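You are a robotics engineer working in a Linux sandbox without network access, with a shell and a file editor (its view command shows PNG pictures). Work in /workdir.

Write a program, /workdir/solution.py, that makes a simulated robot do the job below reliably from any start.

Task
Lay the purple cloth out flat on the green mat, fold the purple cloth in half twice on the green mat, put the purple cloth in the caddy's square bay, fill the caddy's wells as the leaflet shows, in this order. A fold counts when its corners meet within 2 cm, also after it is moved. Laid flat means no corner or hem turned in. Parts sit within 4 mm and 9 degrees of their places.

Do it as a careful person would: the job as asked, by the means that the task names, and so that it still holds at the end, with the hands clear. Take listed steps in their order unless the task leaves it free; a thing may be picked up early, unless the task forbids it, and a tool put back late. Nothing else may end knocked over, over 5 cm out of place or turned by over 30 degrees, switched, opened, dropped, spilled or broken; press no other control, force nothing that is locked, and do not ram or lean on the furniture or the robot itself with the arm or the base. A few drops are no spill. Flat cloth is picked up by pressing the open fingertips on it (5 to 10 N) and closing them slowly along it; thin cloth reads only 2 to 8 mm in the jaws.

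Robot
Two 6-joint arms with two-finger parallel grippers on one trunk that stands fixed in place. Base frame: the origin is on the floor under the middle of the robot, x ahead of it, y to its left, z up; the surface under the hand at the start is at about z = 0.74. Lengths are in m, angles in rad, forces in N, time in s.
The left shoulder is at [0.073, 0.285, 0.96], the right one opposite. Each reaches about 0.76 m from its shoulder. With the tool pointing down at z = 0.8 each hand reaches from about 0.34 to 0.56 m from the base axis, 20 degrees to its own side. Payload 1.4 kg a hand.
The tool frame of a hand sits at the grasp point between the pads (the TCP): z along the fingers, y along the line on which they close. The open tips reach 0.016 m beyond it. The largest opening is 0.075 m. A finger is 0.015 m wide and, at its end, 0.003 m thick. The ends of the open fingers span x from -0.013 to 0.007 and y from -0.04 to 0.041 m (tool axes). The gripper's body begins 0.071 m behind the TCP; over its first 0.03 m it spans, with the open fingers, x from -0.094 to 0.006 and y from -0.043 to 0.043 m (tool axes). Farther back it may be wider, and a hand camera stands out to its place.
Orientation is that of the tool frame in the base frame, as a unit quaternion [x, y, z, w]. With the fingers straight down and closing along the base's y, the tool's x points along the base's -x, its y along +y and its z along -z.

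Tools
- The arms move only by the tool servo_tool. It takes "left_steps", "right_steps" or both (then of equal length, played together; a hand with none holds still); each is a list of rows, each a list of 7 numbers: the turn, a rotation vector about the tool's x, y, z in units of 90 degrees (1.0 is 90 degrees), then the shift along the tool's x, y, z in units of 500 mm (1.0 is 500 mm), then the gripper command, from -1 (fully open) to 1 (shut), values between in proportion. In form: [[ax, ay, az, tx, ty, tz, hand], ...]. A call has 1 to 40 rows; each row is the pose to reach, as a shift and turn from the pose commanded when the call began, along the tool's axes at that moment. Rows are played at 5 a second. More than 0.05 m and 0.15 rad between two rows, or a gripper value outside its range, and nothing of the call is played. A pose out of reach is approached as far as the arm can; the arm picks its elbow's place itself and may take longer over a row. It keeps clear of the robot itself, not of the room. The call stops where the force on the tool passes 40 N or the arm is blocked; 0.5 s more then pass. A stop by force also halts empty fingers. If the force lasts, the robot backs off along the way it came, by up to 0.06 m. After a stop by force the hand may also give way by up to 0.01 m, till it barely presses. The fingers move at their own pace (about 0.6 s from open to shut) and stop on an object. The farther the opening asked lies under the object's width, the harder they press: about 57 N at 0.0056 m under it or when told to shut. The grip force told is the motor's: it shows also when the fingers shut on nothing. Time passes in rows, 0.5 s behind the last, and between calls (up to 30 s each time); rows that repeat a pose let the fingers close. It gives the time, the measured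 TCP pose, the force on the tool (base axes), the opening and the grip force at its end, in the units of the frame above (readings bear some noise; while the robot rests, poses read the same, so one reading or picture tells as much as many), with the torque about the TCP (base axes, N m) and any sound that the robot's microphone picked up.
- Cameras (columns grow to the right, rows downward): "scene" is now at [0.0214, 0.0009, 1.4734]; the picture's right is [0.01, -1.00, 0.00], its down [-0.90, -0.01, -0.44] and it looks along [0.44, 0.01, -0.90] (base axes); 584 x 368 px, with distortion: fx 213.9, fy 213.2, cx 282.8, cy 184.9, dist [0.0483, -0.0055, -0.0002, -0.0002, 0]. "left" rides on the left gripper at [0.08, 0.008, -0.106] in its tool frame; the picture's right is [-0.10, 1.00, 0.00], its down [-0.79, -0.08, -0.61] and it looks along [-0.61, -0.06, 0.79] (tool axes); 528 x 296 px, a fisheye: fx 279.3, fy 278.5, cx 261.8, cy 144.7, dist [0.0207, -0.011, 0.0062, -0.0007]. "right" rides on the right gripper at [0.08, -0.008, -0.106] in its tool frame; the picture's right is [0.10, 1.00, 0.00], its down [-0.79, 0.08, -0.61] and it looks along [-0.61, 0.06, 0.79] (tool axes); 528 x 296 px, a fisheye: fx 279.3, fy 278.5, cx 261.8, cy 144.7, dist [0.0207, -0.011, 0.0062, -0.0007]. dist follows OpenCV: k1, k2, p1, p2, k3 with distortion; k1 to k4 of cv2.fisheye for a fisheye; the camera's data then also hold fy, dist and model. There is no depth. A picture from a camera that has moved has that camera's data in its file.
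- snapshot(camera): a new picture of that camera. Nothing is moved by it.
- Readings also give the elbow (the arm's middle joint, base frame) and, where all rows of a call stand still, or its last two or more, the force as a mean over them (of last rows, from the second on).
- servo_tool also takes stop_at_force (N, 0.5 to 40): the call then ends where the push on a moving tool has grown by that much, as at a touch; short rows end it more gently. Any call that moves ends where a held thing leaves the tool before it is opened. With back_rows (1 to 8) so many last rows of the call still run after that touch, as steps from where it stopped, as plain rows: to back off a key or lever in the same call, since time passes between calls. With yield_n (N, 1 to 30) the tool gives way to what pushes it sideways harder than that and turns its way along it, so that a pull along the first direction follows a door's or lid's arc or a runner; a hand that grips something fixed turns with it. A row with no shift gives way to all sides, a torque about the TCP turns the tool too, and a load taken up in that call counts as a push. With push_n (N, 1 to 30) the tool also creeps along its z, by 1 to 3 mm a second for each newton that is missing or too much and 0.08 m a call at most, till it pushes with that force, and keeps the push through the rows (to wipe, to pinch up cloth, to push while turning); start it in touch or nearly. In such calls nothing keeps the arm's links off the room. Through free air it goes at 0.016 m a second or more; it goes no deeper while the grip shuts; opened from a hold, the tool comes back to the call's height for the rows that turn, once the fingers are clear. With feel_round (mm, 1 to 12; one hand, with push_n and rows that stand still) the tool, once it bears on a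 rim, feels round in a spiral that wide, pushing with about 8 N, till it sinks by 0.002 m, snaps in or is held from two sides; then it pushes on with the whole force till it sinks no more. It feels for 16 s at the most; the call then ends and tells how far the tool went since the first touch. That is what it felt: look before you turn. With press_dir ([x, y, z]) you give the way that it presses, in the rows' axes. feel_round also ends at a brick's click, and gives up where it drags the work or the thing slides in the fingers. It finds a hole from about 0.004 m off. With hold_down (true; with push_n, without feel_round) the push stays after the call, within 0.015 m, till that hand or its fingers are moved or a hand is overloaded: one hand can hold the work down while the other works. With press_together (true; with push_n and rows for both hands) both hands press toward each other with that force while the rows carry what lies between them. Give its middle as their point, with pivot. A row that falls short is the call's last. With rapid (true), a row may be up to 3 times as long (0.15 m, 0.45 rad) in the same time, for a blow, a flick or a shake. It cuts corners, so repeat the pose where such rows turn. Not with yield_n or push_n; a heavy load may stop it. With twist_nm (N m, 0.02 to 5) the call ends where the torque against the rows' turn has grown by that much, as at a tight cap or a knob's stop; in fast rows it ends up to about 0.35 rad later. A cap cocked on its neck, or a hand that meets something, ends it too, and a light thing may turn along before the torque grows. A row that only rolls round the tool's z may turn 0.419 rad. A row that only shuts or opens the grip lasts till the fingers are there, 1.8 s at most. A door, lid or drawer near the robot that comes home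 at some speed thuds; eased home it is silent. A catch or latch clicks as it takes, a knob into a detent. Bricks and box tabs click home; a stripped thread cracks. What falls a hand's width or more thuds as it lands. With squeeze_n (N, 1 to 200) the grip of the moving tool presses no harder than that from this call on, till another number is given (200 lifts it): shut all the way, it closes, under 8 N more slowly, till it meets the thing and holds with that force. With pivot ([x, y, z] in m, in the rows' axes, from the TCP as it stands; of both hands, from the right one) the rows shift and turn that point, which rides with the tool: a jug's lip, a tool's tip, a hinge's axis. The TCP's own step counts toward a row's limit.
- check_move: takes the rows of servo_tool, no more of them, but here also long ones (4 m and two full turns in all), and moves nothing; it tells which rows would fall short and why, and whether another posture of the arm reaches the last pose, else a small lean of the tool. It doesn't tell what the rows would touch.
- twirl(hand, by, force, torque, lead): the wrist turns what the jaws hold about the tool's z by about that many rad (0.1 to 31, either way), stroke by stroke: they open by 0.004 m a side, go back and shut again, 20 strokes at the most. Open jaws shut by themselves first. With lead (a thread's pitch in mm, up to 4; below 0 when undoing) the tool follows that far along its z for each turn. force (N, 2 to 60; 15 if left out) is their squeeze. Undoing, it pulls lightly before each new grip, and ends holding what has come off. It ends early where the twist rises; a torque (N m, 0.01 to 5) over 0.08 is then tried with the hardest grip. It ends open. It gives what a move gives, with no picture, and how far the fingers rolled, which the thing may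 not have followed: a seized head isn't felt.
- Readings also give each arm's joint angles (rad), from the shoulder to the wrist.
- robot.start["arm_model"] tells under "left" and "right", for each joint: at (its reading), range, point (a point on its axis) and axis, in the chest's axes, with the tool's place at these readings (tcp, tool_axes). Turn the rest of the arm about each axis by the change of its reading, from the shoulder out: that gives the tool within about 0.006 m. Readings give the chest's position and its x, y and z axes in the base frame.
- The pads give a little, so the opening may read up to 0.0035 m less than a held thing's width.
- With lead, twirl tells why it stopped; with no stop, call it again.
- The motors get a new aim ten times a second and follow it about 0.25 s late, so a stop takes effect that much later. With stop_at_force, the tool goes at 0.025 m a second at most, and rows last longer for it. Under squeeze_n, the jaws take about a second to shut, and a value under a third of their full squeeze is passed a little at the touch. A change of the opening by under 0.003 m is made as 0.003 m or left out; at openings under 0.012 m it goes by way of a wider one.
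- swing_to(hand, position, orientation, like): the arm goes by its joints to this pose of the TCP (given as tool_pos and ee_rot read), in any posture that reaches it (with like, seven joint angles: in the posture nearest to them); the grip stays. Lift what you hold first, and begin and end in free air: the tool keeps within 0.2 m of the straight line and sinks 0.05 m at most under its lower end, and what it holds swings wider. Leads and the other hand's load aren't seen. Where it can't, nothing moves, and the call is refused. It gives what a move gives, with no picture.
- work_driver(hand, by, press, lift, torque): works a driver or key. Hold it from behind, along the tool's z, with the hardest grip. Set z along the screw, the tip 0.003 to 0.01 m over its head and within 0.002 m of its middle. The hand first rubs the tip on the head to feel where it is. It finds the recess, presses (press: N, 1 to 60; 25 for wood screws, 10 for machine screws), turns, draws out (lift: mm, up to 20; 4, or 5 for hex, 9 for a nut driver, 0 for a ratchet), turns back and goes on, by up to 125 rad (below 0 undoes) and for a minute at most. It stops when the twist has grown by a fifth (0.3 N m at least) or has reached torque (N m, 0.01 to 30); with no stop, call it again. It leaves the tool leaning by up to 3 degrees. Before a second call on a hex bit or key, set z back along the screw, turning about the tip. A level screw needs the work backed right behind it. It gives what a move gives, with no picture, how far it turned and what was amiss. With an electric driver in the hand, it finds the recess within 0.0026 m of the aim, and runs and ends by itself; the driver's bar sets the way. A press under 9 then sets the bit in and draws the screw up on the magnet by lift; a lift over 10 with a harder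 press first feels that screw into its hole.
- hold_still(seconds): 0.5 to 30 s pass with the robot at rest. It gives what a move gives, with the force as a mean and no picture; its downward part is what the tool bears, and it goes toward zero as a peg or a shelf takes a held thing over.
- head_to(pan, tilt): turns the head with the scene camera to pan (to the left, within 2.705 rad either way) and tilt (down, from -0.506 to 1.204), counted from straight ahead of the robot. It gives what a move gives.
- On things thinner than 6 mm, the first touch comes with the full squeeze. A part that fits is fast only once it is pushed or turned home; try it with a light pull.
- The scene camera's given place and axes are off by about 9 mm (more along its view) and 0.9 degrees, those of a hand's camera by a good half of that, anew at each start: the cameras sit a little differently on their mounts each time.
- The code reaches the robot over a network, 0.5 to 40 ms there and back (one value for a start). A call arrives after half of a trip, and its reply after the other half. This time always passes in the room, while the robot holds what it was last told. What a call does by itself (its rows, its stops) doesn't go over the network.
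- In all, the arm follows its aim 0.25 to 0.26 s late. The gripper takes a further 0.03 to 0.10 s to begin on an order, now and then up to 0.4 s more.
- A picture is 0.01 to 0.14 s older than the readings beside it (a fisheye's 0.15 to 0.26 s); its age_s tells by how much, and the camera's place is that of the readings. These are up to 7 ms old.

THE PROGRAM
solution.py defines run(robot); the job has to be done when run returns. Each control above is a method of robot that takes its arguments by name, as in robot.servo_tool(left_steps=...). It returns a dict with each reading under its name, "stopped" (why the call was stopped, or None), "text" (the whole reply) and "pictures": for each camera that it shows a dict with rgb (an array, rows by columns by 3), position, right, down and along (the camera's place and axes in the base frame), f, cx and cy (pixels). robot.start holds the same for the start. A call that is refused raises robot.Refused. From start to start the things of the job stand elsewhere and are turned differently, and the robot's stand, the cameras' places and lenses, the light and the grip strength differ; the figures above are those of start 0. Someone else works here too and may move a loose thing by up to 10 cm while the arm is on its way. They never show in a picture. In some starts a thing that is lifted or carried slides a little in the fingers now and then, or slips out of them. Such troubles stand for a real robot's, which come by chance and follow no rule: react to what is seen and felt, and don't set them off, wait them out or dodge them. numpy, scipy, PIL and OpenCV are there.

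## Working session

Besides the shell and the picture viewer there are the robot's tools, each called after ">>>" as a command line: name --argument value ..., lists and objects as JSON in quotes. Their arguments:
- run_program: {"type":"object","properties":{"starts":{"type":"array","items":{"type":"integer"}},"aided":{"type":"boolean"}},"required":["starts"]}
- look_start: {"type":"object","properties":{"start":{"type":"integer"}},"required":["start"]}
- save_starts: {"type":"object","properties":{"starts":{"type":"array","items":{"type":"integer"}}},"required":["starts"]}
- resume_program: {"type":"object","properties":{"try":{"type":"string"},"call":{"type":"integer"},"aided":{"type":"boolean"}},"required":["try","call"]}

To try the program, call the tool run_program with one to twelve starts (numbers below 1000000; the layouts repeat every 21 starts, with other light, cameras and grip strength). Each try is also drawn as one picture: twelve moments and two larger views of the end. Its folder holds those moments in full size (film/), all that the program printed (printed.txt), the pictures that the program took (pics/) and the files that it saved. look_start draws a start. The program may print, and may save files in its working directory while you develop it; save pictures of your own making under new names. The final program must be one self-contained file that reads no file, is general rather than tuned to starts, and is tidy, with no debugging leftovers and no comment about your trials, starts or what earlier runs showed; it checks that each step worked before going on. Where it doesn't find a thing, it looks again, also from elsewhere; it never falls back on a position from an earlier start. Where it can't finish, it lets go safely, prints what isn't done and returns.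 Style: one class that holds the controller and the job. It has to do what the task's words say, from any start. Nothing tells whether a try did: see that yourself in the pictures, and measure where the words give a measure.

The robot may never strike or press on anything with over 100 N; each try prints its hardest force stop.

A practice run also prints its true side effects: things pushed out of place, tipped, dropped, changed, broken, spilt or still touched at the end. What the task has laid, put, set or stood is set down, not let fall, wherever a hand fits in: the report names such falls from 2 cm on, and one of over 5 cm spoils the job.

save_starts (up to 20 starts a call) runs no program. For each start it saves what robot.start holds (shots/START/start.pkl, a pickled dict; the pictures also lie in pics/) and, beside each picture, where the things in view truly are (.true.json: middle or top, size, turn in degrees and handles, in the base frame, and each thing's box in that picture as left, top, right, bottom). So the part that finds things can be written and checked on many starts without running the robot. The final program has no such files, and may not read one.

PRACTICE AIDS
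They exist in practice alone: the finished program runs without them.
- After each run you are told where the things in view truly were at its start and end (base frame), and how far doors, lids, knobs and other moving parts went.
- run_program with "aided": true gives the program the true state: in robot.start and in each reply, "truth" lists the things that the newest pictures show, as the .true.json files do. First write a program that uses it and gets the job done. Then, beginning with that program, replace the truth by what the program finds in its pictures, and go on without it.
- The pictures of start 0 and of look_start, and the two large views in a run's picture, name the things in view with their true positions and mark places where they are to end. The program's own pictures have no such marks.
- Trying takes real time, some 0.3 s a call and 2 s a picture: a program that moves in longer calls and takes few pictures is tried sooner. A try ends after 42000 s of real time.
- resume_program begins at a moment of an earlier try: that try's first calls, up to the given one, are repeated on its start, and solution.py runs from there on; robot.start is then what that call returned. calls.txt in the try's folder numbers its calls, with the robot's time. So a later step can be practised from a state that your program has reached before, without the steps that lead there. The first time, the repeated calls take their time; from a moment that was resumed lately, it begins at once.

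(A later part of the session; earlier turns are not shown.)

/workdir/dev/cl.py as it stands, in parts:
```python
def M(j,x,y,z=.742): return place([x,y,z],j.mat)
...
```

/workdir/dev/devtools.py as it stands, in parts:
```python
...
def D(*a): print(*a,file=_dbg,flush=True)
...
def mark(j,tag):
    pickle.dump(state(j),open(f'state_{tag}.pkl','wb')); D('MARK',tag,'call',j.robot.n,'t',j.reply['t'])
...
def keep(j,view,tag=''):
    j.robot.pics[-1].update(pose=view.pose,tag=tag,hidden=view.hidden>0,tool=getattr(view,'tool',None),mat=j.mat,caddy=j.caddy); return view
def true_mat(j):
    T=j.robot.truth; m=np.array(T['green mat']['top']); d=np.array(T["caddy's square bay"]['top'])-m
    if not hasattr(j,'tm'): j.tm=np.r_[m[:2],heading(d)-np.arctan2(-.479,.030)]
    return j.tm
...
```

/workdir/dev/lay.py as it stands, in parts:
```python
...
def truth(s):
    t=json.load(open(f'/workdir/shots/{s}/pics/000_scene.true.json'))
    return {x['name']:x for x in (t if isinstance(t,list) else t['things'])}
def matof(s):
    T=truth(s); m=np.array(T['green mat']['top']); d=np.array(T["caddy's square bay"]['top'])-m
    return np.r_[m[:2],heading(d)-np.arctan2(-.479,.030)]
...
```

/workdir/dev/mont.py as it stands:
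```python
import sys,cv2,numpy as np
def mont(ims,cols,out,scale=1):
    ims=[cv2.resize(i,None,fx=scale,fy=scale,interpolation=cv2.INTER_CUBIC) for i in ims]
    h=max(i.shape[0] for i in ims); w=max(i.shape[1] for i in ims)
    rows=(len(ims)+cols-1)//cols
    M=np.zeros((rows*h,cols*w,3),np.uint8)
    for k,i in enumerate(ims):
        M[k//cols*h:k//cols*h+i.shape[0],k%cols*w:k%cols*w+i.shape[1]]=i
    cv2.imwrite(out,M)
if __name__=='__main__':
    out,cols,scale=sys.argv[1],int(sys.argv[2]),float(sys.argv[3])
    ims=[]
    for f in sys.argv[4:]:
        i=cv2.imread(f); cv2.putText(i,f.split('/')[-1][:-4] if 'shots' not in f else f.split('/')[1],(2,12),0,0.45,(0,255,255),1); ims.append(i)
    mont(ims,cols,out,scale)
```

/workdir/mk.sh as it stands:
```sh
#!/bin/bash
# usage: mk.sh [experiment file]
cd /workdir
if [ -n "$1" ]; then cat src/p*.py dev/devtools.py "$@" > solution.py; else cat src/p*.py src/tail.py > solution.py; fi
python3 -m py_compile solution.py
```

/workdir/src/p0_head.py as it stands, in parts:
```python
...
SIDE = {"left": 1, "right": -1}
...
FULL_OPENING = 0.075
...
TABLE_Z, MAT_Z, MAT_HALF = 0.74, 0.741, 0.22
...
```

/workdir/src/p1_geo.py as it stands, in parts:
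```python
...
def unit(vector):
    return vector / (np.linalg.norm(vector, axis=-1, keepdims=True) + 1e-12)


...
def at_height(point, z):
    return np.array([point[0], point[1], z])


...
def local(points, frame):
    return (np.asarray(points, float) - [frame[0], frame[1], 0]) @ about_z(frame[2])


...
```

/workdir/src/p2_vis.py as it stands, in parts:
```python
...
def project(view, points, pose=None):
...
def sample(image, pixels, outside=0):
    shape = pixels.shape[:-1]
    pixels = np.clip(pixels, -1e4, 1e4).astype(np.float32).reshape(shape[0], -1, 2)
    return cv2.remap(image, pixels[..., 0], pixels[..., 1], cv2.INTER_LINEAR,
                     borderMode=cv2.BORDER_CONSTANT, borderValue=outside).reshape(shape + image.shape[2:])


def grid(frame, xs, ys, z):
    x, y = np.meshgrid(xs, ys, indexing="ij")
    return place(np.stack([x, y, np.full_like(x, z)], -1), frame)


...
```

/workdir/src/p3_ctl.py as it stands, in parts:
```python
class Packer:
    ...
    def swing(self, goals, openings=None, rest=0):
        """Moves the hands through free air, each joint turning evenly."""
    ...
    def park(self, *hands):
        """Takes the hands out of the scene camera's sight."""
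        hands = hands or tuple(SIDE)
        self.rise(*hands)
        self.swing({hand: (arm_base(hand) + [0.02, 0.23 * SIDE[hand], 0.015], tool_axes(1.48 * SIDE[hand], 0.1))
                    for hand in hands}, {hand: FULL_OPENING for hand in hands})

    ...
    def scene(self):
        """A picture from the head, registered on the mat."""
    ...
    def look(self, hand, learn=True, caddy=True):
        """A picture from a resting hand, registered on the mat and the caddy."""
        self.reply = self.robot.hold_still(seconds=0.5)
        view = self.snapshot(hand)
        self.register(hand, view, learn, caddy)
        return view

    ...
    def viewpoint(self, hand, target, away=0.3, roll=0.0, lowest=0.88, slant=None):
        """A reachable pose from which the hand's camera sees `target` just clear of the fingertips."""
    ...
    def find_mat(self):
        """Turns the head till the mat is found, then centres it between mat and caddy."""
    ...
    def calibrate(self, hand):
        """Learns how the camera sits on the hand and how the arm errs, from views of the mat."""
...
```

```bash
cd /workdir; cat dev/devtools.py dev/cl.py; for f in e7 e9 e12 e14 e15 e16; do echo "#### $f"; cat dev/$f.py; done; cat dev/L.py dev/lay.py dev/show.py
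```

```text
# ======== development harness ========
import pickle, os, sys, time, traceback
np.set_printoptions(precision=4,suppress=True,linewidth=170)
_dbg=open('dbg.txt','w') if not globals().get('OFFLINE') else sys.stdout
def D(*a): print(*a,file=_dbg,flush=True)
class Spy:
    def __init__(s,robot): s.r=robot; s.start=robot.start; s.Refused=robot.Refused; s.n=0; s.pics=[]; s.truth={}; s.take(robot.start); s.job=None
    def take(s,r):
        for t in r.get('truth') or []: s.truth[t['name']]=t
    def __getattr__(s,k):
        def f(**a):
            r=getattr(s.r,k)(**a); s.n+=1; s.take(r)
            if k=='snapshot': s.pics.append(dict(n=s.n,cam=a['camera'],pic=r['pictures'][a['camera']],reply={k:v for k,v in s.job.reply.items() if k!='pictures'},truth=r.get('truth')))
            elif r.get('stopped') or any('out of reach' in x for x in r): D('  !',s.n,k,r.get('stopped'),[(x,r[x]) for x in r if 'out of reach' in x])
            return r
        return f
def state(j): return {k:v for k,v in j.__dict__.items() if k not in('robot','reply')}
def mark(j,tag):
    pickle.dump(state(j),open(f'state_{tag}.pkl','wb')); D('MARK',tag,'call',j.robot.n,'t',j.reply['t'])
def restore(j,path):
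    j.adrift=set(); j.__dict__.update(pickle.load(open(path,'rb')))
    if 'aim' in j.__dict__: j.command={h:inverse(h,p)[0] for h,p in j.__dict__.pop('aim').items()}
def keep(j,view,tag=''):
    j.robot.pics[-1].update(pose=view.pose,tag=tag,hidden=view.hidden>0,tool=getattr(view,'tool',None),mat=j.mat,caddy=j.caddy); return view
def true_mat(j):
    T=j.robot.truth; m=np.array(T['green mat']['top']); d=np.array(T["caddy's square bay"]['top'])-m
    if not hasattr(j,'tm'): j.tm=np.r_[m[:2],heading(d)-np.arctan2(-.479,.030)]
    return j.tm
def mine(j,P): return place(local(P,true_mat(j)),j.mat)
def cloth(j,tag=''):
    keep(j,j.scene(),tag); c=j.robot.truth.get('purple cloth')
    if c: D(tag,'corners',np.round(local(c['own_corners'],true_mat(j))*1e3).astype(int).tolist(),'open',c['lies_open'],'top',c['top_z']); return mine(j,c['own_corners'])
def run(robot):
    spy=Spy(robot); j=Packer(spy); spy.job=j
    try: experiment(j)
    except Exception: D(traceback.format_exc()); print(traceback.format_exc()[-600:])
    pickle.dump(spy.pics,open('log.pkl','wb')); mark(j,'end')
def M(j,x,y,z=.742): return place([x,y,z],j.mat)
def rep(j,h,tag=''):
    D(tag,h,'tip',np.round(local(j.pose(h)[0],j.mat)*1e3,1),'w %.4f'%j.width(h),'F',j.reply[h+'_force'],'ff',j.reply[h+'_finger_force'],'lag',np.round((j.command[h]-j.joints(h))*1e3).astype(int),'t',j.reply['t'])
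def variant(): return eval(open('/workdir/dev/variant.txt').read())
def back(j,run,tag):
    restore(j,f'/workdir/runs/{run}/state_{tag}.pkl')
    for e in pickle.load(open(f'/workdir/runs/{run}/log.pkl','rb')): j.robot.truth.update({t['name']:t for t in e['truth'] or [] if 'cloth' not in t['name']})
def arc(a,b,hgt,n=12):
    return [a+(b-a)*(1-np.cos(t))/2+UP*hgt*np.sin(t) for t in np.linspace(0,np.pi,n+1)[1:]]
def pinch2(j,P,w=.035,n=4,look=True,force=7):
    j.swing({h:j.reach(h,t+.08*UP,R) for h,(t,R) in P.items()},{h:w for h in P})
    j.follow({h:[(t+.03*UP,R)] for h,(t,R) in P.items()})
    for h in P: v=j.look(h); keep(j,v,h+' above' if look else '')
    j.follow({h:[(t+.015*UP,R)] for h,(t,R) in P.items()},.01)
    j.settle({h:t+.015*UP for h,(t,R) in P.items()},.002)
    j.follow({h:[p] for h,p in P.items()},.01); j.press(P,force)
    for h in P: rep(j,h,'down')
    j.grip({h:0 for h in P},n)
    for h in P: rep(j,h,'pinched')
def bite(j,h,edge,c,tilt,w,push,stay,force=5,flip=0,tag='',out=.008):
    """stay: 0 outer finger stands still, 1 inner finger stands still"""
    d=about_z(c)[:,0]; R=j.reach(h,at_height(edge+.03*d,.735),jaw_axes(c,tilt,0,flip))[1]; y=R[:,1]*np.sign(R[:,1]@d)
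    tip=at_height(edge-out*d,.742)+y*w/2
    j.swing({h:j.reach(h,tip+.07*UP,R)},{h:w}); j.follow({h:[(tip+.025*UP,R)]}); j.look(h); j.follow({h:[(tip+.012*UP,R)]},.01); j.settle({h:tip+.012*UP},.002)
    j.follow({h:[(tip,R)]},.01); j.press([h],force); rep(j,h,'down')
    p,A,_=forward(h,j.command[h]); rows=[];W=[]
    for s in np.linspace(0,push,5)[1:] if push else []: rows.append(p+s*d); W.append(w)
    for k in np.linspace(0,1,5)[1:]: rows.append(p+push*d-k*y*w/2+stay*k*w*(y@d)*d); W.append(w*(1-k))
    j.play({h:[inverse(h,(r,A))[0] for r in rows]},{h:np.array(W)}); rep(j,h,'bitten')
    t=j.pose(h)[0]; j.follow({h:[(t+.04*UP+.01*d,R)]},.01); rep(j,h,'up'); keep(j,j.look(h),tag); cloth(j,'')
    return t,R
def bite(j,h,edge,c,tilt,w,depth,force=3,flip=0,tag='',out=.008,pre=.5):
    d=about_z(c)[:,0]; R=jaw_axes(c,tilt,0,flip)
    for p in (at_height(edge+.04*d,.73),at_height(edge,.79)): R=j.reach(h,p,R,.12)[1]
    y=R[:,1]*np.sign(R[:,1]@d); tip=at_height(edge-out*d,.742)+y*w/2
    j.swing({h:j.reach(h,tip+.07*UP,R)},{h:w}); j.follow({h:[(tip+.025*UP,R)]}); j.look(h); j.follow({h:[(tip+.012*UP,R)]},.01); j.settle({h:tip+.012*UP},.002)
    j.follow({h:[(tip,R)]},.01); j.press([h],force); rep(j,h,'down')
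    for _ in range(4):
        gap=pre*depth-(j.pose(h)[0]-y*w/2-edge)@d
        if gap<.003: break
        p,A,_=forward(h,j.command[h]); j.play({h:[inverse(h,(p+s*d,A))[0] for s in np.linspace(0,gap+.002,4)[1:]]}); rep(j,h,'slid %.4f'%gap)
    keep(j,j.look(h,learn=False),tag+' slid')
    p,A,_=forward(h,j.command[h]); K=np.linspace(0,1,5)[1:]
    j.play({h:[inverse(h,(p+k*((1-pre)*depth*d-y*w/2),A))[0] for k in K]},{h:w*(1-K)}); rep(j,h,'bitten')
    t=j.pose(h)[0]; D('depth',(t-edge)@d); j.follow({h:[(t+.04*UP+.01*d,R)]},.01); rep(j,h,'up'); keep(j,j.look(h),tag); cloth(j,'')
    return t,R
def pin(j,h,edge,c,tilt,depth,force=7,flip=0,tag='',out=.008):
    d=about_z(c)[:,0]; R=jaw_axes(c,tilt,0,flip); w=(depth+out)/np.cos(tilt)
    for p in (at_height(edge+.04*d,.73),at_height(edge,.79)): R=j.reach(h,p,R,.12)[1]
    y=R[:,1]*np.sign(R[:,1]@d); tip=at_height(edge-out*d,.742)+y*w/2; D('tilt',np.arcsin(y[2]))
    j.swing({h:j.reach(h,tip+.07*UP,R)},{h:w}); j.follow({h:[(tip+.03*UP,R)]}); j.look(h); j.follow({h:[(tip+.018*UP,R)]},.01); j.settle({h:tip+.018*UP},.002)
    j.follow({h:[(tip,R)]},.01); j.press([h],force); rep(j,h,'down'); inner=j.pose(h)[0]+y*w/2

    p,A,_=forward(h,j.command[h]); K=np.linspace(0,1,6)[1:]
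    j.play({h:[inverse(h,(p+k*(y*w/2*[1,1,-1]),A))[0] for k in K]},{h:w*(1-K)}); rep(j,h,'bitten')
    t=j.pose(h)[0]; D('depth',(t-edge)@d,(inner-edge)@d); j.follow({h:[(t+.04*UP+.01*d,R)]},.01); rep(j,h,'up'); keep(j,j.look(h),tag); cloth(j,'')
    return t,R
#### e7
def experiment(j):
    start10(j)
    A,B,C,Dd=mine(j,j.robot.truth['purple cloth']['own_corners'])
    scoopA(j,A,B)
    u=unit(at_height(A-B,0)); n=np.cross(UP,u); h='left'; y=j.mat[2]
    b=at_height(B+.012*u+.004*n,.752)
    pinch(j,h,reachable(j,h,b,jaw_axes(y+1.5)),depth=0.005,n=4,look=True); keep(j,j.look(h),'B'); mark(j,'both')
    for k,(z,ang,c,tr,tl) in enumerate([(.86,-.3,(-.11,-.26),.5,0),(.97,-.9,(-.1,-.17),.5,0),(1.06,-1.57,(-.08,-.055),.6,.4),(1.06,-1.57,(.08,-.055),.9,.7),(.9,-1.57,(-.05,-.055),.7,.7),(.77,-1.57,(-.17,-.055),.7,.7),(.75,-1.57,(-.19,-.055),.8,.8)]):
        d=about_z(y+ang)[:,0]*.13; m=M(j,*c,z)
        carry(j,{'right':[(m+d,jaw_axes(y+ang+2.1,tr))],'left':[(m-d,jaw_axes(y+ang+1.7,tl))]})
        if k>=2:
            j.settle({'right':tp(m+d,j.pose('right')[1]),'left':tp(m-d,j.pose('left')[1])},.004); cloth(j,'k%d'%k); rep(j,'left'); rep(j,'right')
        if k==2: mark(j,'hang')
    keep(j,j.look('left'),'L'); keep(j,j.look('right'),'R'); mark(j,'down')
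    j.grip({'left':.03,'right':.03},3)
    j.follow({h:[(j.pose(h)[0]-.04*about_z(y)[:,0]+.01*UP,j.pose(h)[1])] for h in SIDE},.01)
    j.park(); cloth(j,'laid')
#### e9
def experiment(j):
    back(j,'011_start10','hang'); y=j.mat[2]
    for k,(z,ang,c,tr,tl) in enumerate([(1.06,-1.57,(.10,-.055),.9,.7),(.9,-1.57,(-.04,-.055),.7,.7),(.77,-1.57,(-.175,-.055),.5,.5),(.75,-1.57,(-.19,-.055),.5,.5)]):
        d=about_z(y+ang)[:,0]*.14; m=M(j,*c,z)
        carry(j,{'right':[(m+d,jaw_axes(y+ang+2.1,tr))],'left':[(m-d,jaw_axes(y+ang+1.4,tl))]})
        j.settle({'right':tp(m+d,j.pose('right')[1]),'left':tp(m-d,j.pose('left')[1])},.004,1)
    cloth(j,'k%d'%k); rep(j,'left'); rep(j,'right')
    j.grip({'left':.03,'right':.03},3)
    j.park(); A,B,C,Dd=cloth(j,'laid'); mark(j,'laid')
    # single-hand fold, left edge to right edge
    h='left'; s=(B+C)/2; t=(A+Dd)/2; d=unit(at_height(t-s,0)); c=heading(d)
    pinch(j,h,reachable(j,h,at_height(s+.012*d,.742),jaw_axes(c+np.pi)),w=.04,depth=.005,n=6,look=True)
    R=j.pose(h)[1]; P=arc(at_height(s+.012*d,.745),at_height(t-.012*d,.755),.11)
    for i in range(4):
        carry(j,{h:[(p,R) for p in P[3*i:3*i+3]]}); cloth(j,'f%d'%i); keep(j,j.look(h),'h%d'%i if i in (1,3) else '')
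    j.grip({h:.03},3); j.park(h); cloth(j,'fold1')
#### e12
def experiment(j):
    back(j,'016_start10','half'); y=j.mat[2]
    A,B,C,Dd=cloth(j,'')
    ey=unit(at_height(C-Dd,0)); ex=np.cross(ey,UP); m=(C+Dd)/2-.007*ey+.023*ex
    G={'right':at_height(m-.13*ey,.755),'left':at_height(m+.135*ey,.755)}
    RR={'right':jaw_axes(y+.5,.4),'left':jaw_axes(y-.3,.4,0,1)}
    j.follow({h:[(G[h]+.06*ex+.07*UP,RR[h])] for h in G},.02,adapt=True); keep(j,j.look('left'),'L'); keep(j,j.look('right'),'R')
    j.follow({h:[(G[h]+.005*ex+.02*UP,RR[h]),(G[h],RR[h])] for h in G},.02,adapt=True); j.settle(G,.003,2)
    rep(j,'left'); rep(j,'right')
    j.grip({'left':.025,'right':.025},2)
    j.park(); A,B,C,Dd=cloth(j,'fold1'); mark(j,'fold1')
    h='left'; s=(B+C)/2; t=(A+Dd)/2; d=unit(at_height(t-s,0)); c=heading(d); o=.06*np.cross(UP,d)
    pinch2(j,{h:j.reach(h,at_height(s+o+.008*d,.745),jaw_axes(c+np.pi))},w=.04,look=False,force=5)
    R=j.pose(h)[1]; P=arc(at_height(s+o+.02*d,.745),at_height(t+o-.04*d,.77),.10)
    j.follow({h:[(p,R) for p in P]},.02,adapt=True); cloth(j,''); keep(j,j.look(h),'h'); rep(j,h)
    j.grip({h:.03},3); j.park(h); A,B,C,Dd=cloth(j,'fold2'); mark(j,'fold2')
    h='right'; s=(A+B+C+Dd)/4
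    pinch2(j,{h:j.reach(h,at_height(s+.05*ey+.012*ex,.745),jaw_axes(heading(ex),0,0,1))},w=.05,look=True,force=5)
    p,R=j.pose(h); R=jaw_axes(heading(ex),0,0,1)
    j.follow({h:[(p+.02*ex+.06*UP,R),(p+.1*ex+.19*UP,R)]},.02,adapt=True); cloth(j,'lifted'); keep(j,j.look(h),'h'); rep(j,h)
    R=jaw_axes(y,0,0,1)
    j.follow({h:[(M(j,0,-.3,.94),R),(M(j,.10,-.504,.93),R)]},.02,adapt=True); cloth(j,''); mark(j,'over')
    j.follow({h:[(M(j,.10,-.504,.87),R),(M(j,.0,-.504,.785),jaw_axes(y,.3,0,1)),(M(j,-.01,-.504,.765),jaw_axes(y,.3,0,1))]},.015,adapt=True); cloth(j,''); keep(j,j.look(h),'h'); rep(j,h)
    j.grip({h:.04},3); j.rise(h); keep(j,j.look(h),'h'); j.park(h); cloth(j,'stowed')
#### e14
def experiment(j):
    back(j,'017_start10','fold1'); y=j.mat[2]; h='left'
    A,B,C,Dd=cloth(j,''); ey=unit(at_height(C-Dd,0)); ex=np.cross(ey,UP); d=-ey; o=.06*ex; c=heading(d)
    t,R=bite(j,h,C+o,c,.4,.04,.025,flip=1,tag='two')
    e=at_height((A+Dd)/2+o-.025*d,.765); P=arc(t,e,.11)[1:]
    j.follow({h:[(p,jaw_axes(c,k,0,1)) for p,k in zip(P,np.linspace(.3,-.1,len(P)))]},.02,adapt=True); cloth(j,''); keep(j,j.look(h),'h'); rep(j,h)
    j.grip({h:.03},3); j.park(h); A,B,C,Dd=cloth(j,'fold2'); mark(j,'fold2')
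    h='right'; s=(A+B+C+Dd)/4; c=heading(ex)
    p,R=bite(j,h,s+.055*ey-.003*ex,c,.45,.05,.03,flip=0,tag='four')
    R=jaw_axes(c,.1)
    j.follow({h:[(p+.1*ex+.19*UP,R)]},.02,adapt=True); cloth(j,'lifted'); rep(j,h)
    R=jaw_axes(y,.1)
    j.follow({h:[(M(j,0,-.3,.94),R),(M(j,.10,-.499,.93),R)]},.02,adapt=True); cloth(j,''); mark(j,'over')
    j.follow({h:[(M(j,.10,-.499,.87),R),(M(j,.0,-.499,.785),jaw_axes(y,.4)),(M(j,-.015,-.499,.76),jaw_axes(y,.4))]},.015,adapt=True); cloth(j,''); keep(j,j.look(h),'h'); rep(j,h)
    j.grip({h:.03},3); j.rise(h); keep(j,j.look(h),'h'); j.park(h); cloth(j,'stowed')
#### e15
def experiment(j):
    back(j,'017_start10','fold1'); y=j.mat[2]; h='left'
    A,B,C,Dd=cloth(j,''); ey=unit(at_height(C-Dd,0)); ex=np.cross(ey,UP); d=-ey; o=.06*ex; c=heading(d)
    t,R=pin(j,h,C+o,c,.18,.036,flip=1,tag='two'); o=((t-C)@ex+.003)*ex
    e=at_height(Dd+o-.046*d,.765); P=arc(t,e,.10)[1:]
    j.follow({h:[(p,jaw_axes(c,k,0,1)) for p,k in zip(P,np.linspace(.18,-.1,len(P)))]},.02,adapt=True); cloth(j,''); keep(j,j.look(h),'h'); rep(j,h)
    j.grip({h:.03},3); j.park(h); A,B,C,Dd=cloth(j,'fold2'); mark(j,'fold2')
    h='right'; d=unit(ex+ey); c=heading(d); s=(A+B+C+Dd)/4; s=s+d*min((P-s)@d for P in (A,B,C,Dd))
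    p,R=pin(j,h,s,c,.3,.055,tag='four')
    R=jaw_axes(c,.1)
    j.follow({h:[(p+.05*d+.12*UP,R),(p+.1*d+.22*UP,R)]},.02,adapt=True); cloth(j,'lifted'); rep(j,h)
    c=y+np.pi/4; R=jaw_axes(c,.1); b=M(j,.03,-.479,0); d=about_z(c)[:,0]
    j.follow({h:[(M(j,0,-.3,.97),R),(b+.095*d+.96*UP,R)]},.02,adapt=True); cloth(j,'over'); mark(j,'over')
    j.follow({h:[(b+.095*d+.915*UP,R),(b-.04*d+.79*UP,jaw_axes(c,.3)),(b-.05*d+.762*UP,jaw_axes(c,.3))]},.015,adapt=True); cloth(j,''); keep(j,j.look(h),'h'); rep(j,h)
    j.grip({h:.04},3); j.rise(h); keep(j,j.look(h),'h'); j.park(h); cloth(j,'stowed')
#### e16
def experiment(j):
    back(j,'017_start10','fold1'); y=j.mat[2]; h='left'; v=variant(); D(v)
    A,B,C,Dd=cloth(j,''); ey=unit(at_height(C-Dd,0)); ex=np.cross(ey,UP); d=-ey; o=v['o']*ex; c=heading(d)
    t,R=pin(j,h,C+o,c+v['yaw'][0],.22,v['depth'],flip=1,tag=''); o=((t-C)@ex)*ex
    e=at_height(Dd+o-((t-C)@d+.008)*d,.765); P=arc(t,e,v['hgt'])[1:]; K=np.linspace(0,1,len(P))
    P=[(p,jaw_axes(c+np.interp(k,[0,.6,1],v['yaw']),.22-.5*k,0,1)) for p,k in zip(P,K)]
    for a,b in ((0,5),(5,8),(8,11)):
        j.follow({h:P[a:b]},.02,adapt=True); cloth(j,''); keep(j,j.look(h),'h')
    rep(j,h)
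    j.grip({h:.03},3); j.rise(h,z=.84); keep(j,j.look(h),'h'); cloth(j,'')
import glob,json,sys,os
OFFLINE=True
for f in sorted(glob.glob('/workdir/src/p*.py'))+['/workdir/dev/devtools.py']: exec(compile(open(f).read(),f,'exec'))
sys.path.insert(0,'/workdir/dev')
from mont import mont
def bgr(i): return np.ascontiguousarray(i[...,::-1])
def dots(img,uv,col=(0,255,255),r=1):
    for u in np.reshape(uv,(-1,2)):
        if np.abs(u).max()<4000: cv2.circle(img,(int(u[0]*16),int(u[1]*16)),int(r*10),col,-1,cv2.LINE_AA,4)
    return img
def last(n=0): return sorted(glob.glob('/workdir/runs/*_start*'),key=os.path.getmtime)[-1-n]
def load(d=None): return pickle.load(open((d or last())+'/log.pkl','rb'))
def vw(e):
    v=make_view(e['pic']); v.pose=e.get('pose',v.pose)
    if 'hidden' in e: v.hidden=e['hidden'].astype(np.float32)
    return v
def label(i,t): cv2.putText(i,str(t),(2,12),0,.45,(0,255,255),1); return i
from L import *
def truth(s):
    t=json.load(open(f'/workdir/shots/{s}/pics/000_scene.true.json'))
    return {x['name']:x for x in (t if isinstance(t,list) else t['things'])}
def matof(s):
    T=truth(s); m=np.array(T['green mat']['top']); d=np.array(T["caddy's square bay"]['top'])-m
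    return np.r_[m[:2],heading(d)-np.arctan2(-.479,.030)]
if __name__=='__main__':
  for s in range(21):
    try: m=matof(s)
    except Exception as e: m=matof(s+21)
    P=lambda x,y: place([x,y,0],m)
    print(s,np.round(m,2),'R: nr %.2f mr %.2f fr %.2f nl %.2f nm %.2f'%tuple(distance('right',P(*p)) for p in[(-.21,-.21),(-.06,-.21),(.09,-.21),(-.21,.09),(-.21,-.06)]),' L: nr %.2f fr %.2f nl %.2f fl %.2f bay %.2f'%tuple(distance('left',P(*p)) for p in[(-.21,-.21),(.09,-.21),(-.21,.09),(.09,.09),(.03,-.479)]),'Rbay %.2f'%distance('right',P(.03,-.479)), 'nl x %.2f'%P(-.21,.09)[0])
  for roll in (0,.8,1.57):
    o=[]
    for lean in np.arange(0,1.4,.2):
        R=tool_axes(0,lean,roll); r=max(x for x in np.arange(.2,.9,.005) if inverse('right',(np.array([.06+x,-.3,.745])-R@TIP,R))[1]>.05); o.append(round(r,3))
    print(roll,o)
# show.py rundir|-|N(last N runs) cols scale [tag filter]: tagged pictures; scene pictures are cropped to the mat
from L import *
d=sys.argv[1];ds=[last()] if d=='-' else [last(i) for i in range(int(d))][::-1] if d.isdigit() else sorted(glob.glob('/workdir/runs/'+d));ims=[]
for d in ds:
  for e in load(d):
    if not e.get('tag') or (len(sys.argv)>4 and not any(k in e['tag'] for k in sys.argv[4:])): continue
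    i=bgr(e['pic']['rgb'])
    if e['cam']=='scene':
        v=vw(e);c=project(v,place([-.03,-.12,.8],e['mat']));k=296/(v.focal[0]*.72)
        i=cv2.warpAffine(i,np.array([[k,0,264-k*c[0]],[0,k,148-k*c[1]]]),(528,296),flags=cv2.INTER_CUBIC)
    else: i=np.ascontiguousarray(i[::-1,::-1])
    ims.append(label(i,(d.split('/')[-1]+' ' if len(ds)>1 else '')+e['tag']))
mont(ims,int(sys.argv[2]),'/workdir/view/a.png',float(sys.argv[3]))
```

View /workdir/start0/pics/000_scene.png

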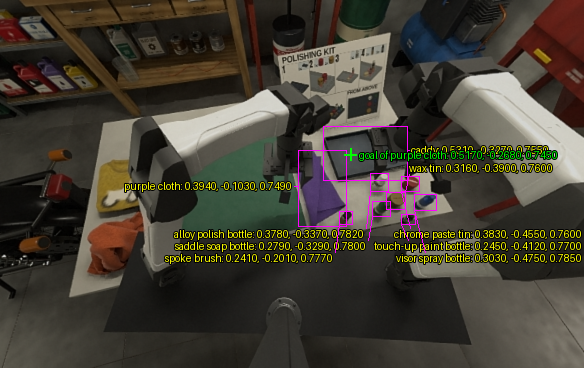

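```bash
cd /workdir/dev; nproc; free -g | head -2; python3 lay.py | head -21; python3 - <<'E'
from lay import *
C=[]
for s in range(40):
    try: m=matof(s); C.append(local(truth(s)['purple cloth']['own_corners'],m))
    except Exception as e: pass
C=np.array(C); print(len(C)); print(C.mean(0)); print(C.std(0))
print(json.dumps(truth(0)['purple cloth'])); print(json.dumps(truth(0)['wax tin'])); print(list(truth(0)))
E
ls -la --time-style=full-iso ../runs/005_start*/printed.txt; cat e6.py | head -30
```

```text
2
               total        used        free      shared  buff/cache   available
Mem:               3           0           3           0           0           3
0 [0.38 0.19 0.24] R: nr 0.29 mr 0.41 fr 0.55 nl 0.54 nm 0.40  L: nr 0.40 fr 0.54 nl 0.11 fl 0.38 bay 0.73 Rbay 0.46 nl x 0.15
1 [0.44 0.09 0.11] R: nr 0.25 mr 0.39 fr 0.53 nl 0.48 nm 0.35  L: nr 0.49 fr 0.64 nl 0.22 fl 0.48 bay 0.83 Rbay 0.47 nl x 0.22
2 [0.55 0.3  0.01] R: nr 0.48 mr 0.58 fr 0.70 nl 0.74 nm 0.61  L: nr 0.35 fr 0.62 nl 0.29 fl 0.58 bay 0.71 Rbay 0.54 nl x 0.34
3 [ 0.63  0.31 -0.12] R: nr 0.54 mr 0.64 fr 0.75 nl 0.82 nm 0.68  L: nr 0.38 fr 0.67 nl 0.40 fl 0.68 bay 0.72 Rbay 0.56 nl x 0.44
4 [ 0.6   0.34 -0.24] R: nr 0.56 mr 0.62 fr 0.71 nl 0.85 nm 0.71  L: nr 0.31 fr 0.61 nl 0.40 fl 0.66 bay 0.63 Rbay 0.49 nl x 0.42
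5 [0.48 0.32 0.22] R: nr 0.46 mr 0.58 fr 0.71 nl 0.69 nm 0.57  L: nr 0.35 fr 0.58 nl 0.21 fl 0.51 bay 0.71 Rbay 0.58 nl x 0.26
6 [ 0.46  0.08 -0.04] R: nr 0.26 mr 0.38 fr 0.51 nl 0.51 nm 0.38  L: nr 0.46 fr 0.65 nl 0.24 fl 0.52 bay 0.82 Rbay 0.43 nl x 0.26
7 [0.44 0.38 0.23] R: nr 0.48 mr 0.59 fr 0.71 nl 0.73 nm 0.60  L: nr 0.29 fr 0.53 nl 0.19 fl 0.48 bay 0.65 Rbay 0.56 nl x 0.22
8 [ 0.5   0.39 -0.05] R: nr 0.54 mr 0.61 fr 0.70 nl 0.83 nm 0.68  L: nr 0.24 fr 0.53 nl 0.30 fl 0.56 bay 0.59 Rbay 0.49 nl x 0.29
9 [0.34 0.35 0.55] R: nr 0.42 mr 0.55 fr 0.70 nl 0.62 nm 0.51  L: nr 0.32 fr 0.47 nl 0.05 fl 0.35 bay 0.65 Rbay 0.61 nl x 0.11
10 [ 0.55  0.36 -0.05] R: nr 0.53 mr 0.61 fr 0.72 nl 0.81 nm 0.67  L: nr 0.30 fr 0.59 nl 0.32 fl 0.60 bay 0.65 Rbay 0.52 nl x 0.34
11 [0.55 0.08 0.11] R: nr 0.34 mr 0.48 fr 0.63 nl 0.53 nm 0.42  L: nr 0.54 fr 0.73 nl 0.31 fl 0.58 bay 0.90 Rbay 0.58 nl x 0.33
12 [ 0.48  0.07 -0.02] R: nr 0.26 mr 0.39 fr 0.53 nl 0.51 nm 0.38  L: nr 0.48 fr 0.67 nl 0.25 fl 0.53 bay 0.84 Rbay 0.46 nl x 0.27
13 [0.5  0.06 0.13] R: nr 0.29 mr 0.43 fr 0.58 nl 0.48 nm 0.36  L: nr 0.54 fr 0.71 nl 0.28 fl 0.53 bay 0.89 Rbay 0.54 nl x 0.28
14 [0.56 0.34 0.02] R: nr 0.51 mr 0.61 fr 0.73 nl 0.78 nm 0.64  L: nr 0.34 fr 0.61 nl 0.31 fl 0.60 bay 0.69 Rbay 0.56 nl x 0.35
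15 [ 0.61  0.34 -0.12] R: nr 0.55 mr 0.63 fr 0.74 nl 0.83 nm 0.69  L: nr 0.34 fr 0.64 nl 0.38 fl 0.66 bay 0.68 Rbay 0.54 nl x 0.41
16 [0.51 0.11 0.12] R: nr 0.32 mr 0.46 fr 0.60 nl 0.53 nm 0.41  L: nr 0.50 fr 0.68 nl 0.26 fl 0.53 bay 0.85 Rbay 0.54 nl x 0.29
17 [ 0.57  0.38 -0.12] R: nr 0.57 mr 0.64 fr 0.74 nl 0.85 nm 0.71  L: nr 0.30 fr 0.60 nl 0.37 fl 0.63 bay 0.63 Rbay 0.53 nl x 0.38
18 [0.44 0.12 0.08] R: nr 0.27 mr 0.39 fr 0.53 nl 0.52 nm 0.38  L: nr 0.45 fr 0.62 nl 0.20 fl 0.47 bay 0.80 Rbay 0.45 nl x 0.22
19 [0.35 0.33 0.61] R: nr 0.41 mr 0.55 fr 0.70 nl 0.58 nm 0.48  L: nr 0.36 fr 0.50 nl 0.07 fl 0.35 bay 0.69 Rbay 0.64 nl x 0.13
20 [0.51 0.1  0.19] R: nr 0.33 mr 0.47 fr 0.62 nl 0.51 nm 0.40  L: nr 0.53 fr 0.70 nl 0.27 fl 0.53 bay 0.87 Rbay 0.57 nl x 0.29
40
[[ 0.0395 -0.3464  0.762 ]
 [-0.2306 -0.2471  0.766 ]
 [-0.1746 -0.2557  0.748 ]
 [ 0.1155 -0.2546  0.743 ]]
[[0.0043 0.0018 0.    ]
 [0.0044 0.0015 0.    ]
 [0.0043 0.0017 0.    ]
 [0.0043 0.0017 0.0002]]
{"name": "purple cloth", "centre": [0.394, -0.103, 0.749], "corners": [[0.549, -0.03, 0.743], [0.212, -0.091, 0.758], [0.295, -0.214, 0.753], [0.562, -0.09, 0.743]], "top_z": 0.766, "own_corners": [[0.497, -0.137, 0.762], [0.211, -0.103, 0.766], [0.267, -0.099, 0.748], [0.549, -0.03, 0.743]], "lies_open": 0.43, "box": [298, 150, 346, 226]}
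{"name": "wax tin", "centre": [0.316, -0.39, 0.76], "size": [0.05, 0.05, 0.04], "yaw": 96.0, "tilt": 0, "foot_top_z": [0.74, 0.78], "box": [386, 192, 405, 209]}
['purple cloth', 'green mat', "caddy's square bay", 'wax tin', 'chrome paste tin', 'alloy polish bottle', 'touch-up paint bottle', 'visor spray bottle', 'saddle soap bottle', 'spoke brush', 'caddy']
-rw-r--r-- 1 agent agent 3370 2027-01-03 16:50:07.422359303 +0000 ../runs/005_start10/printed.txt
-rw-r--r-- 1 agent agent 3364 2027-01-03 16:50:17.447324602 +0000 ../runs/005_start18/printed.txt
-rw-r--r-- 1 agent agent 3355 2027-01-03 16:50:23.808039430 +0000 ../runs/005_start2/printed.txt
def experiment(j):
    start10(j); v=variant(); D(v)
    A,B,C,Dd=mine(j,j.robot.truth['purple cloth']['own_corners'])
    u=unit(at_height(A-B,0)); n=np.cross(UP,u); h='right'
    w=v['w']; c=heading(n)+v.get('dc',0); d=about_z(c)[:,0]
    R=best_jaw(j,h,[A,A+.08*UP],c,v['tilt'])
    y=R[:,1]*np.sign(R[:,1]@d)
    def at(s,z,w): return tp(at_height(A-v['back']*u+s*d,z)+y*w/2,R)   # outer fingertip
    s0,z0=v['path'][0]
    j.swing({h:at(s0,.85,w)},{h:w}); goto(j,h,at(s0,.785,w),.02); j.look(h); goto(j,h,at(s0,z0,w)); keep(j,j.look(h),'p0')
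    for s,z in v['path'][1:]: goto(j,h,at(s,z,w),.005)
    keep(j,j.look(h),'p1')
    j.grip({h:0},6); rep(j,h,'pinched')
    p,_=j.pose(h); j.follow({h:[(p+[0,0,.06],R)]},.01); rep(j,h,'up'); keep(j,j.look(h),'up'); cloth(j,'')
```

```bash
cd /workdir; cat >> src/p2_vis.py <<'E'


def cloth_shape(view, frame, xs, ys, z=MAT_Z + 0.002):
    """The cloth's outline, area and corners within a patch of the table, or None."""
    points, step = grid(frame, xs, ys, z), xs[1] - xs[0]
    pixels = project(view, points)
    hidden = sample(view.hidden, pixels, 1) > 0
    hidden[[0, -1]] = hidden[:, [0, -1]] = True
    mask = cv2.morphologyEx(((sample(view.purple, pixels) > 0.5) & ~hidden).astype(np.uint8),
                            cv2.MORPH_OPEN, np.ones((2, 2), np.uint8), anchor=(0, 0))
    contours = cv2.findContours(mask, cv2.RETR_EXTERNAL, cv2.CHAIN_APPROX_NONE)[0]
    contour = max(contours, key=cv2.contourArea, default=None)
    if contour is None or cv2.contourArea(contour) * step ** 2 < 0.0004:
        return None
    mask = cv2.drawContours(np.zeros(mask.shape, np.float32), [contour], -1, 1, -1)
    columns, rows = contour[:, 0].T
    disc = cv2.getStructuringElement(cv2.MORPH_ELLIPSE, (2 * round(0.025 / step) + 1,) * 2).astype(np.float32)
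    share = cv2.filter2D(mask, -1, disc / disc.sum())[rows, columns]
    inside = cv2.filter2D(mask[..., None] * points, -1, disc / disc.sum())[rows, columns] / share[:, None]
    free = cv2.distanceTransform((~hidden).astype(np.uint8), cv2.DIST_L2, 3)[rows, columns] * step > 0.008
    edge, corners = points[rows, columns], []
    for i in np.argsort(share):
        near = np.linalg.norm(edge - edge[i], axis=1) < 0.03
        if share[i] > 0.39:
            break
        if free[i] and share[i] <= share[near].min():
            corners.append(SimpleNamespace(point=edge[i], outward=unit(at_height(edge[i] - inside[i], 0)),
                                           share=share[i], eye=view.pose[0]))
        free &= ~near
    return SimpleNamespace(edge=edge, corners=corners, area=mask.sum() * step ** 2,
                           middle=points[mask > 0].mean(0))
E
python3 - <<'E'
import re
s=open('/workdir/src/p2_vis.py').read()
s=s.replace("""    mask = cv2.morphologyEx(((sample(view.purple, pixels) > 0.5) & ~hidden).astype(np.uint8),
                            cv2.MORPH_OPEN, np.ones((2, 2), np.uint8), anchor=(0, 0))
""","""    mask = ((sample(view.purple, pixels) > 0.5) & ~hidden).astype(np.uint8)
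""")
open('/workdir/src/p2_vis.py','w').write(s)
E
cat > dev/e20.py <<'E'
def experiment(j):
    j.park(); j.find_mat(); D('mat',j.mat,true_mat(j),j.reply['t'])
    keep(j,j.scene(),'scene')
    for h in SIDE:
        vs=j.calibrate(h); D(h,[v.support for v in vs],j.reply['t'])
        if h=='left': j.park(h)
    h='right'
    for k,(p,away,roll,sl) in enumerate([((.03,-.54),.3,0,.3),((.03,-.54),.28,.9,.3),((-.16,-.52),.3,0,0),((-.16,-.52),.3,1.3,.3),((-.16,-.52),.3,-1.3,.3)]):
        pose=j.viewpoint(h,M(j,*p,.77),away,roll,.92,sl)
        if pose is None: D('no view',k); continue
        j.swing({h:pose},{h:FULL_OPENING}); v=j.look(h); keep(j,v,'v%d'%k); D(k,v.support,local(v.pose[0],j.mat))
    j.park(); keep(j,j.scene(),'scene'); mark(j,'cal')
E
./mk.sh dev/cl.py dev/e20.py
```

```text
(no output)
```

>>> run_program --starts '[0,3,6,11,17,19]' --aided true

```text
start 0: the program ran to its end; ended at 76 s after 51 calls; force stops 0; side effects: none; picture: runs/023_start0/film.png
truly, at the start (base frame, m): purple cloth middle [0.394, -0.103, 0.749], its own corners [[0.497, -0.137, 0.762], [0.211, -0.103, 0.766], [0.267, -0.099, 0.748], [0.549, -0.03, 0.743]], 43% lying open; green mat top [0.376, 0.191, 0.741], turned -77.0 degrees; caddy's square bay top [0.517, -0.268, 0.745], turned -77.0 degrees; wax tin middle [0.316, -0.39, 0.76], turned 96.0 degrees; chrome paste tin middle [0.383, -0.455, 0.76], turned -109.0 degrees; alloy polish bottle middle [0.378, -0.337, 0.782], turned -143.0 degrees; touch-up paint bottle middle [0.245, -0.412, 0.77], turned -130.0 degrees; visor spray bottle middle [0.303, -0.475, 0.785], turned 6.0 degrees; saddle soap bottle middle [0.279, -0.329, 0.78], turned 141.0 degrees; spoke brush middle [0.241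, -0.201, 0.777], turned -31.0 degrees; caddy middle [0.531, -0.327, 0.755], turned -77.0 degrees
truly, at the end (base frame, m): purple cloth middle [0.394, -0.103, 0.749], its own corners [[0.497, -0.137, 0.762], [0.211, -0.103, 0.766], [0.267, -0.099, 0.748], [0.549, -0.03, 0.743]], 43% lying open; green mat top [0.376, 0.191, 0.741], turned -77.0 degrees; caddy's square bay top [0.517, -0.268, 0.745], turned -77.0 degrees; wax tin middle [0.316, -0.39, 0.76], turned 96.0 degrees; chrome paste tin middle [0.383, -0.455, 0.76], turned -109.0 degrees; alloy polish bottle middle [0.378, -0.337, 0.782], turned -143.0 degrees; touch-up paint bottle middle [0.245, -0.412, 0.77], turned -130.0 degrees; visor spray bottle middle [0.303, -0.475, 0.785], turned 6.0 degrees; saddle soap bottle middle [0.279, -0.329, 0.78], turned 141.0 degrees; spoke brush middle [0.241, -0.201, 0.777], turned -31.0 degrees; orange t-shirt middle [0.146, 0.535, 0.778], its own corners (two of the hem, then the upper outer ends) [[0.075, 0.517, 0.741], [0.141, 0.547, 0.741], [0.22, 0.455, 0.741], [0.078, 0.604, 0.741]], the middle of its top edge [0.225, 0.543, 0.747], 19% lying open; folded yellow t-shirt middle [0.369, 0.599, 0.771], turned -75.0 degrees; folded blue t-shirt middle [0.382, 0.594, 0.75], turned -78.0 degrees

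start 3: the program ran to its end; ended at 73 s after 51 calls; force stops 0; side effects: none; picture: runs/023_start3/film.png
truly, at the start (base frame, m): purple cloth middle [0.547, 0.027, 0.749], its own corners [[0.631, -0.041, 0.762], [0.375, 0.091, 0.766], [0.43, 0.075, 0.748], [0.718, 0.041, 0.743]], 43% lying open; green mat top [0.633, 0.309, 0.741], turned -97.0 degrees; caddy's square bay top [0.605, -0.17, 0.745], turned -97.0 degrees; wax tin middle [0.457, -0.186, 0.76], turned -97.0 degrees; chrome paste tin middle [0.376, -0.358, 0.76], turned -109.0 degrees; alloy polish bottle middle [0.419, -0.284, 0.782], turned -168.0 degrees; touch-up paint bottle middle [0.451, -0.083, 0.77], turned -45.0 degrees; visor spray bottle middle [0.367, -0.117, 0.785], turned 2.0 degrees; saddle soap bottle middle [0.354, -0.186, 0.78], turned 33.0 degrees; spoke brush middle [0.329, -0.271, 0.777], turned 82.0 degrees; caddy middle [0.598, -0.231, 0.755], turned -97.0 degrees
truly, at the end (base frame, m): purple cloth middle [0.547, 0.027, 0.749], its own corners [[0.631, -0.041, 0.762], [0.375, 0.091, 0.766], [0.43, 0.075, 0.748], [0.718, 0.041, 0.743]], 43% lying open; green mat top [0.633, 0.309, 0.741], turned -97.0 degrees; caddy's square bay top [0.605, -0.17, 0.745], turned -97.0 degrees; wax tin middle [0.457, -0.186, 0.76], turned -97.0 degrees; chrome paste tin middle [0.376, -0.358, 0.76], turned -109.0 degrees; alloy polish bottle middle [0.419, -0.284, 0.782], turned -168.0 degrees; touch-up paint bottle middle [0.451, -0.083, 0.77], turned -45.0 degrees; visor spray bottle middle [0.367, -0.117, 0.785], turned 2.0 degrees; saddle soap bottle middle [0.354, -0.186, 0.78], turned 33.0 degrees; spoke brush middle [0.329, -0.271, 0.777],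 turned 82.0 degrees

start 6: the program ran to its end; ended at 76 s after 51 calls; force stops 0; side effects: none; picture: runs/023_start6/film.png
truly, at the start (base frame, m): purple cloth middle [0.402, -0.211, 0.749], its own corners [[0.491, -0.272, 0.762], [0.225, -0.161, 0.766], [0.281, -0.172, 0.748], [0.571, -0.183, 0.743]], 43% lying open; green mat top [0.465, 0.076, 0.741], turned -92.0 degrees; caddy's square bay top [0.475, -0.403, 0.745], turned -92.0 degrees; wax tin middle [0.285, -0.437, 0.76], turned 117.0 degrees; chrome paste tin middle [0.298, -0.593, 0.76], turned 167.0 degrees; alloy polish bottle middle [0.216, -0.639, 0.782], turned -40.0 degrees; touch-up paint bottle middle [0.237, -0.309, 0.77], turned 69.0 degrees; visor spray bottle middle [0.25, -0.529, 0.785], turned 114.0 degrees; saddle soap bottle middle [0.312, -0.524, 0.78], turned -96.0 degrees; spoke brush middle [0.217, -0.38, 0.777], turned -76.0 degrees; caddy middle [0.473, -0.464, 0.755], turned -92.0 degrees
truly, at the end (base frame, m): purple cloth middle [0.402, -0.211, 0.749], its own corners [[0.491, -0.272, 0.762], [0.225, -0.161, 0.766], [0.281, -0.172, 0.748], [0.571, -0.183, 0.743]], 43% lying open; green mat top [0.465, 0.076, 0.741], turned -92.0 degrees; caddy's square bay top [0.475, -0.403, 0.745], turned -92.0 degrees; wax tin middle [0.285, -0.437, 0.76], turned 117.0 degrees; chrome paste tin middle [0.298, -0.593, 0.76], turned 167.0 degrees; alloy polish bottle middle [0.216, -0.639, 0.782], turned -40.0 degrees; touch-up paint bottle middle [0.237, -0.309, 0.77], turned 69.0 degrees; visor spray bottle middle [0.25, -0.529, 0.785], turned 114.0 degrees; saddle soap bottle middle [0.312, -0.524, 0.78], turned -96.0 degrees; spoke brush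 middle [0.217, -0.38, 0.777], turned -76.0 degrees; orange t-shirt middle [0.337, 0.47, 0.778], its own corners (two of the hem, then the upper outer ends) [[0.264, 0.473, 0.741], [0.335, 0.484, 0.741], [0.387, 0.373, 0.741], [0.29, 0.556, 0.741]], the middle of its top edge [0.415, 0.457, 0.747], 19% lying open

start 11: the program ran to its end; ended at 76 s after 51 calls; force stops 0; side effects: none; picture: runs/023_start11/film.png
truly, at the start (base frame, m): purple cloth middle [0.531, -0.209, 0.749], its own corners [[0.628, -0.255, 0.762], [0.349, -0.187, 0.766], [0.405, -0.189, 0.748], [0.693, -0.155, 0.743]], 43% lying open; green mat top [0.549, 0.085, 0.741], turned -83.0 degrees; caddy's square bay top [0.633, -0.387, 0.745], turned -83.0 degrees; wax tin middle [0.412, -0.489, 0.76], turned 68.0 degrees; chrome paste tin middle [0.462, -0.358, 0.76], turned -9.0 degrees; alloy polish bottle middle [0.499, -0.573, 0.782], turned 27.0 degrees; touch-up paint bottle middle [0.444, -0.639, 0.77], turned 32.0 degrees; visor spray bottle middle [0.435, -0.583, 0.785], turned -165.0 degrees; saddle soap bottle middle [0.396, -0.343, 0.78], turned -105.0 degrees; spoke brush middle [0.495, -0.501, 0.777], turned 171.0 degrees
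truly, at the end (base frame, m): purple cloth middle [0.531, -0.209, 0.749], its own corners [[0.628, -0.255, 0.762], [0.349, -0.187, 0.766], [0.405, -0.189, 0.748], [0.693, -0.155, 0.743]], 43% lying open; green mat top [0.549, 0.085, 0.741], turned -83.0 degrees; caddy's square bay top [0.633, -0.387, 0.745], turned -83.0 degrees; wax tin middle [0.412, -0.489, 0.76], turned 68.0 degrees; chrome paste tin middle [0.462, -0.358, 0.76], turned -9.0 degrees; alloy polish bottle middle [0.499, -0.573, 0.782], turned 27.0 degrees; touch-up paint bottle middle [0.444, -0.639, 0.77], turned 32.0 degrees; visor spray bottle middle [0.435, -0.583, 0.785], turned -165.0 degrees; saddle soap bottle middle [0.396, -0.343, 0.78], turned -105.0 degrees; spoke brush middle [0.495, -0.501, 0.777], turned 171.0 degrees; orange t-shirt middle [0.361, 0.454, 0.778], its own corners (two of the hem, then the upper outer ends) [[0.289, 0.446, 0.741], [0.358, 0.467, 0.741], [0.426, 0.366, 0.741], [0.302, 0.531, 0.741]], the middle of its top edge [0.441, 0.453, 0.747], 19% lying open

start 17: the program ran to its end; ended at 73 s after 51 calls; force stops 0; side effects: none; picture: runs/023_start17/film.png
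truly, at the start (base frame, m): purple cloth middle [0.489, 0.094, 0.749], its own corners [[0.573, 0.027, 0.762], [0.317, 0.157, 0.766], [0.371, 0.142, 0.748], [0.659, 0.109, 0.743]], 43% lying open; green mat top [0.574, 0.376, 0.741], turned -97.0 degrees; caddy's square bay top [0.547, -0.103, 0.745], turned -97.0 degrees; wax tin middle [0.394, -0.046, 0.76], turned 115.0 degrees; chrome paste tin middle [0.305, -0.215, 0.76], turned 105.0 degrees; alloy polish bottle middle [0.362, -0.145, 0.782], turned 16.0 degrees; touch-up paint bottle middle [0.297, -0.124, 0.77], turned 53.0 degrees; visor spray bottle middle [0.376, -0.301, 0.785], turned -156.0 degrees; saddle soap bottle middle [0.306, -0.041, 0.78], turned -69.0 degrees; spoke brush middle [0.387, -0.24, 0.777], turned -69.0 degrees
truly, at the end (base frame, m): purple cloth middle [0.489, 0.094, 0.749], its own corners [[0.573, 0.027, 0.762], [0.317, 0.157, 0.766], [0.371, 0.142, 0.748], [0.659, 0.109, 0.743]], 43% lying open; green mat top [0.574, 0.376, 0.741], turned -97.0 degrees; caddy's square bay top [0.547, -0.103, 0.745], turned -97.0 degrees; wax tin middle [0.394, -0.046, 0.76], turned 115.0 degrees; chrome paste tin middle [0.305, -0.215, 0.76], turned 105.0 degrees; alloy polish bottle middle [0.362, -0.145, 0.782], turned 16.0 degrees; touch-up paint bottle middle [0.297, -0.124, 0.77], turned 53.0 degrees; visor spray bottle middle [0.376, -0.301, 0.785], turned -156.0 degrees; saddle soap bottle middle [0.306, -0.041, 0.78], turned -69.0 degrees; spoke brush middle [0.387, -0.24, 0.777], turned -69.0 degrees

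start 19: the program ran to its end; ended at 77 s after 51 calls; force stops 0; side effects: none; picture: runs/023_start19/film.png
truly, at the start (base frame, m): purple cloth middle [0.477, 0.059, 0.749], its own corners [[0.584, 0.065, 0.762], [0.306, -0.009, 0.766], [0.357, 0.016, 0.748], [0.594, 0.184, 0.743]], 43% lying open; green mat top [0.352, 0.326, 0.741], turned -55.0 degrees; caddy's square bay top [0.651, -0.049, 0.745], turned -55.0 degrees; wax tin middle [0.549, -0.165, 0.76], turned -64.0 degrees; chrome paste tin middle [0.569, -0.356, 0.76], turned 127.0 degrees; alloy polish bottle middle [0.506, -0.255, 0.782], turned -2.0 degrees; touch-up paint bottle middle [0.423, -0.13, 0.77], turned 67.0 degrees; visor spray bottle middle [0.578, -0.227, 0.785], turned 84.0 degrees; saddle soap bottle middle [0.474, -0.201, 0.78], turned 53.0 degrees; spoke brush middle [0.474, -0.079, 0.777], turned 132.0 degrees
truly, at the end (base frame, m): purple cloth middle [0.477, 0.059, 0.749], its own corners [[0.584, 0.065, 0.762], [0.306, -0.009, 0.766], [0.357, 0.016, 0.748], [0.594, 0.184, 0.743]], 43% lying open; green mat top [0.352, 0.326, 0.741], turned -55.0 degrees; caddy's square bay top [0.651, -0.049, 0.745], turned -55.0 degrees; wax tin middle [0.549, -0.165, 0.76], turned -64.0 degrees; chrome paste tin middle [0.569, -0.356, 0.76], turned 127.0 degrees; alloy polish bottle middle [0.506, -0.255, 0.782], turned -2.0 degrees; touch-up paint bottle middle [0.423, -0.13, 0.77], turned 67.0 degrees; visor spray bottle middle [0.578, -0.227, 0.785], turned 84.0 degrees; saddle soap bottle middle [0.474, -0.201, 0.78], turned 53.0 degrees; spoke brush middle [0.474, -0.079, 0.777], turned 132.0 degrees; orange t-shirt middle [0.011, 0.561, 0.778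], its own corners (two of the hem, then the upper outer ends) [[-0.048, 0.518, 0.741], [0.002, 0.57, 0.741], [0.11, 0.514, 0.741], [-0.077, 0.6, 0.741]], the middle of its top edge [0.082, 0.598, 0.747], 19% lying open; folded yellow t-shirt middle [0.196, 0.702, 0.771], turned -54.0 degrees; folded blue t-shirt middle [0.209, 0.702, 0.75], turned -56.0 degrees
```

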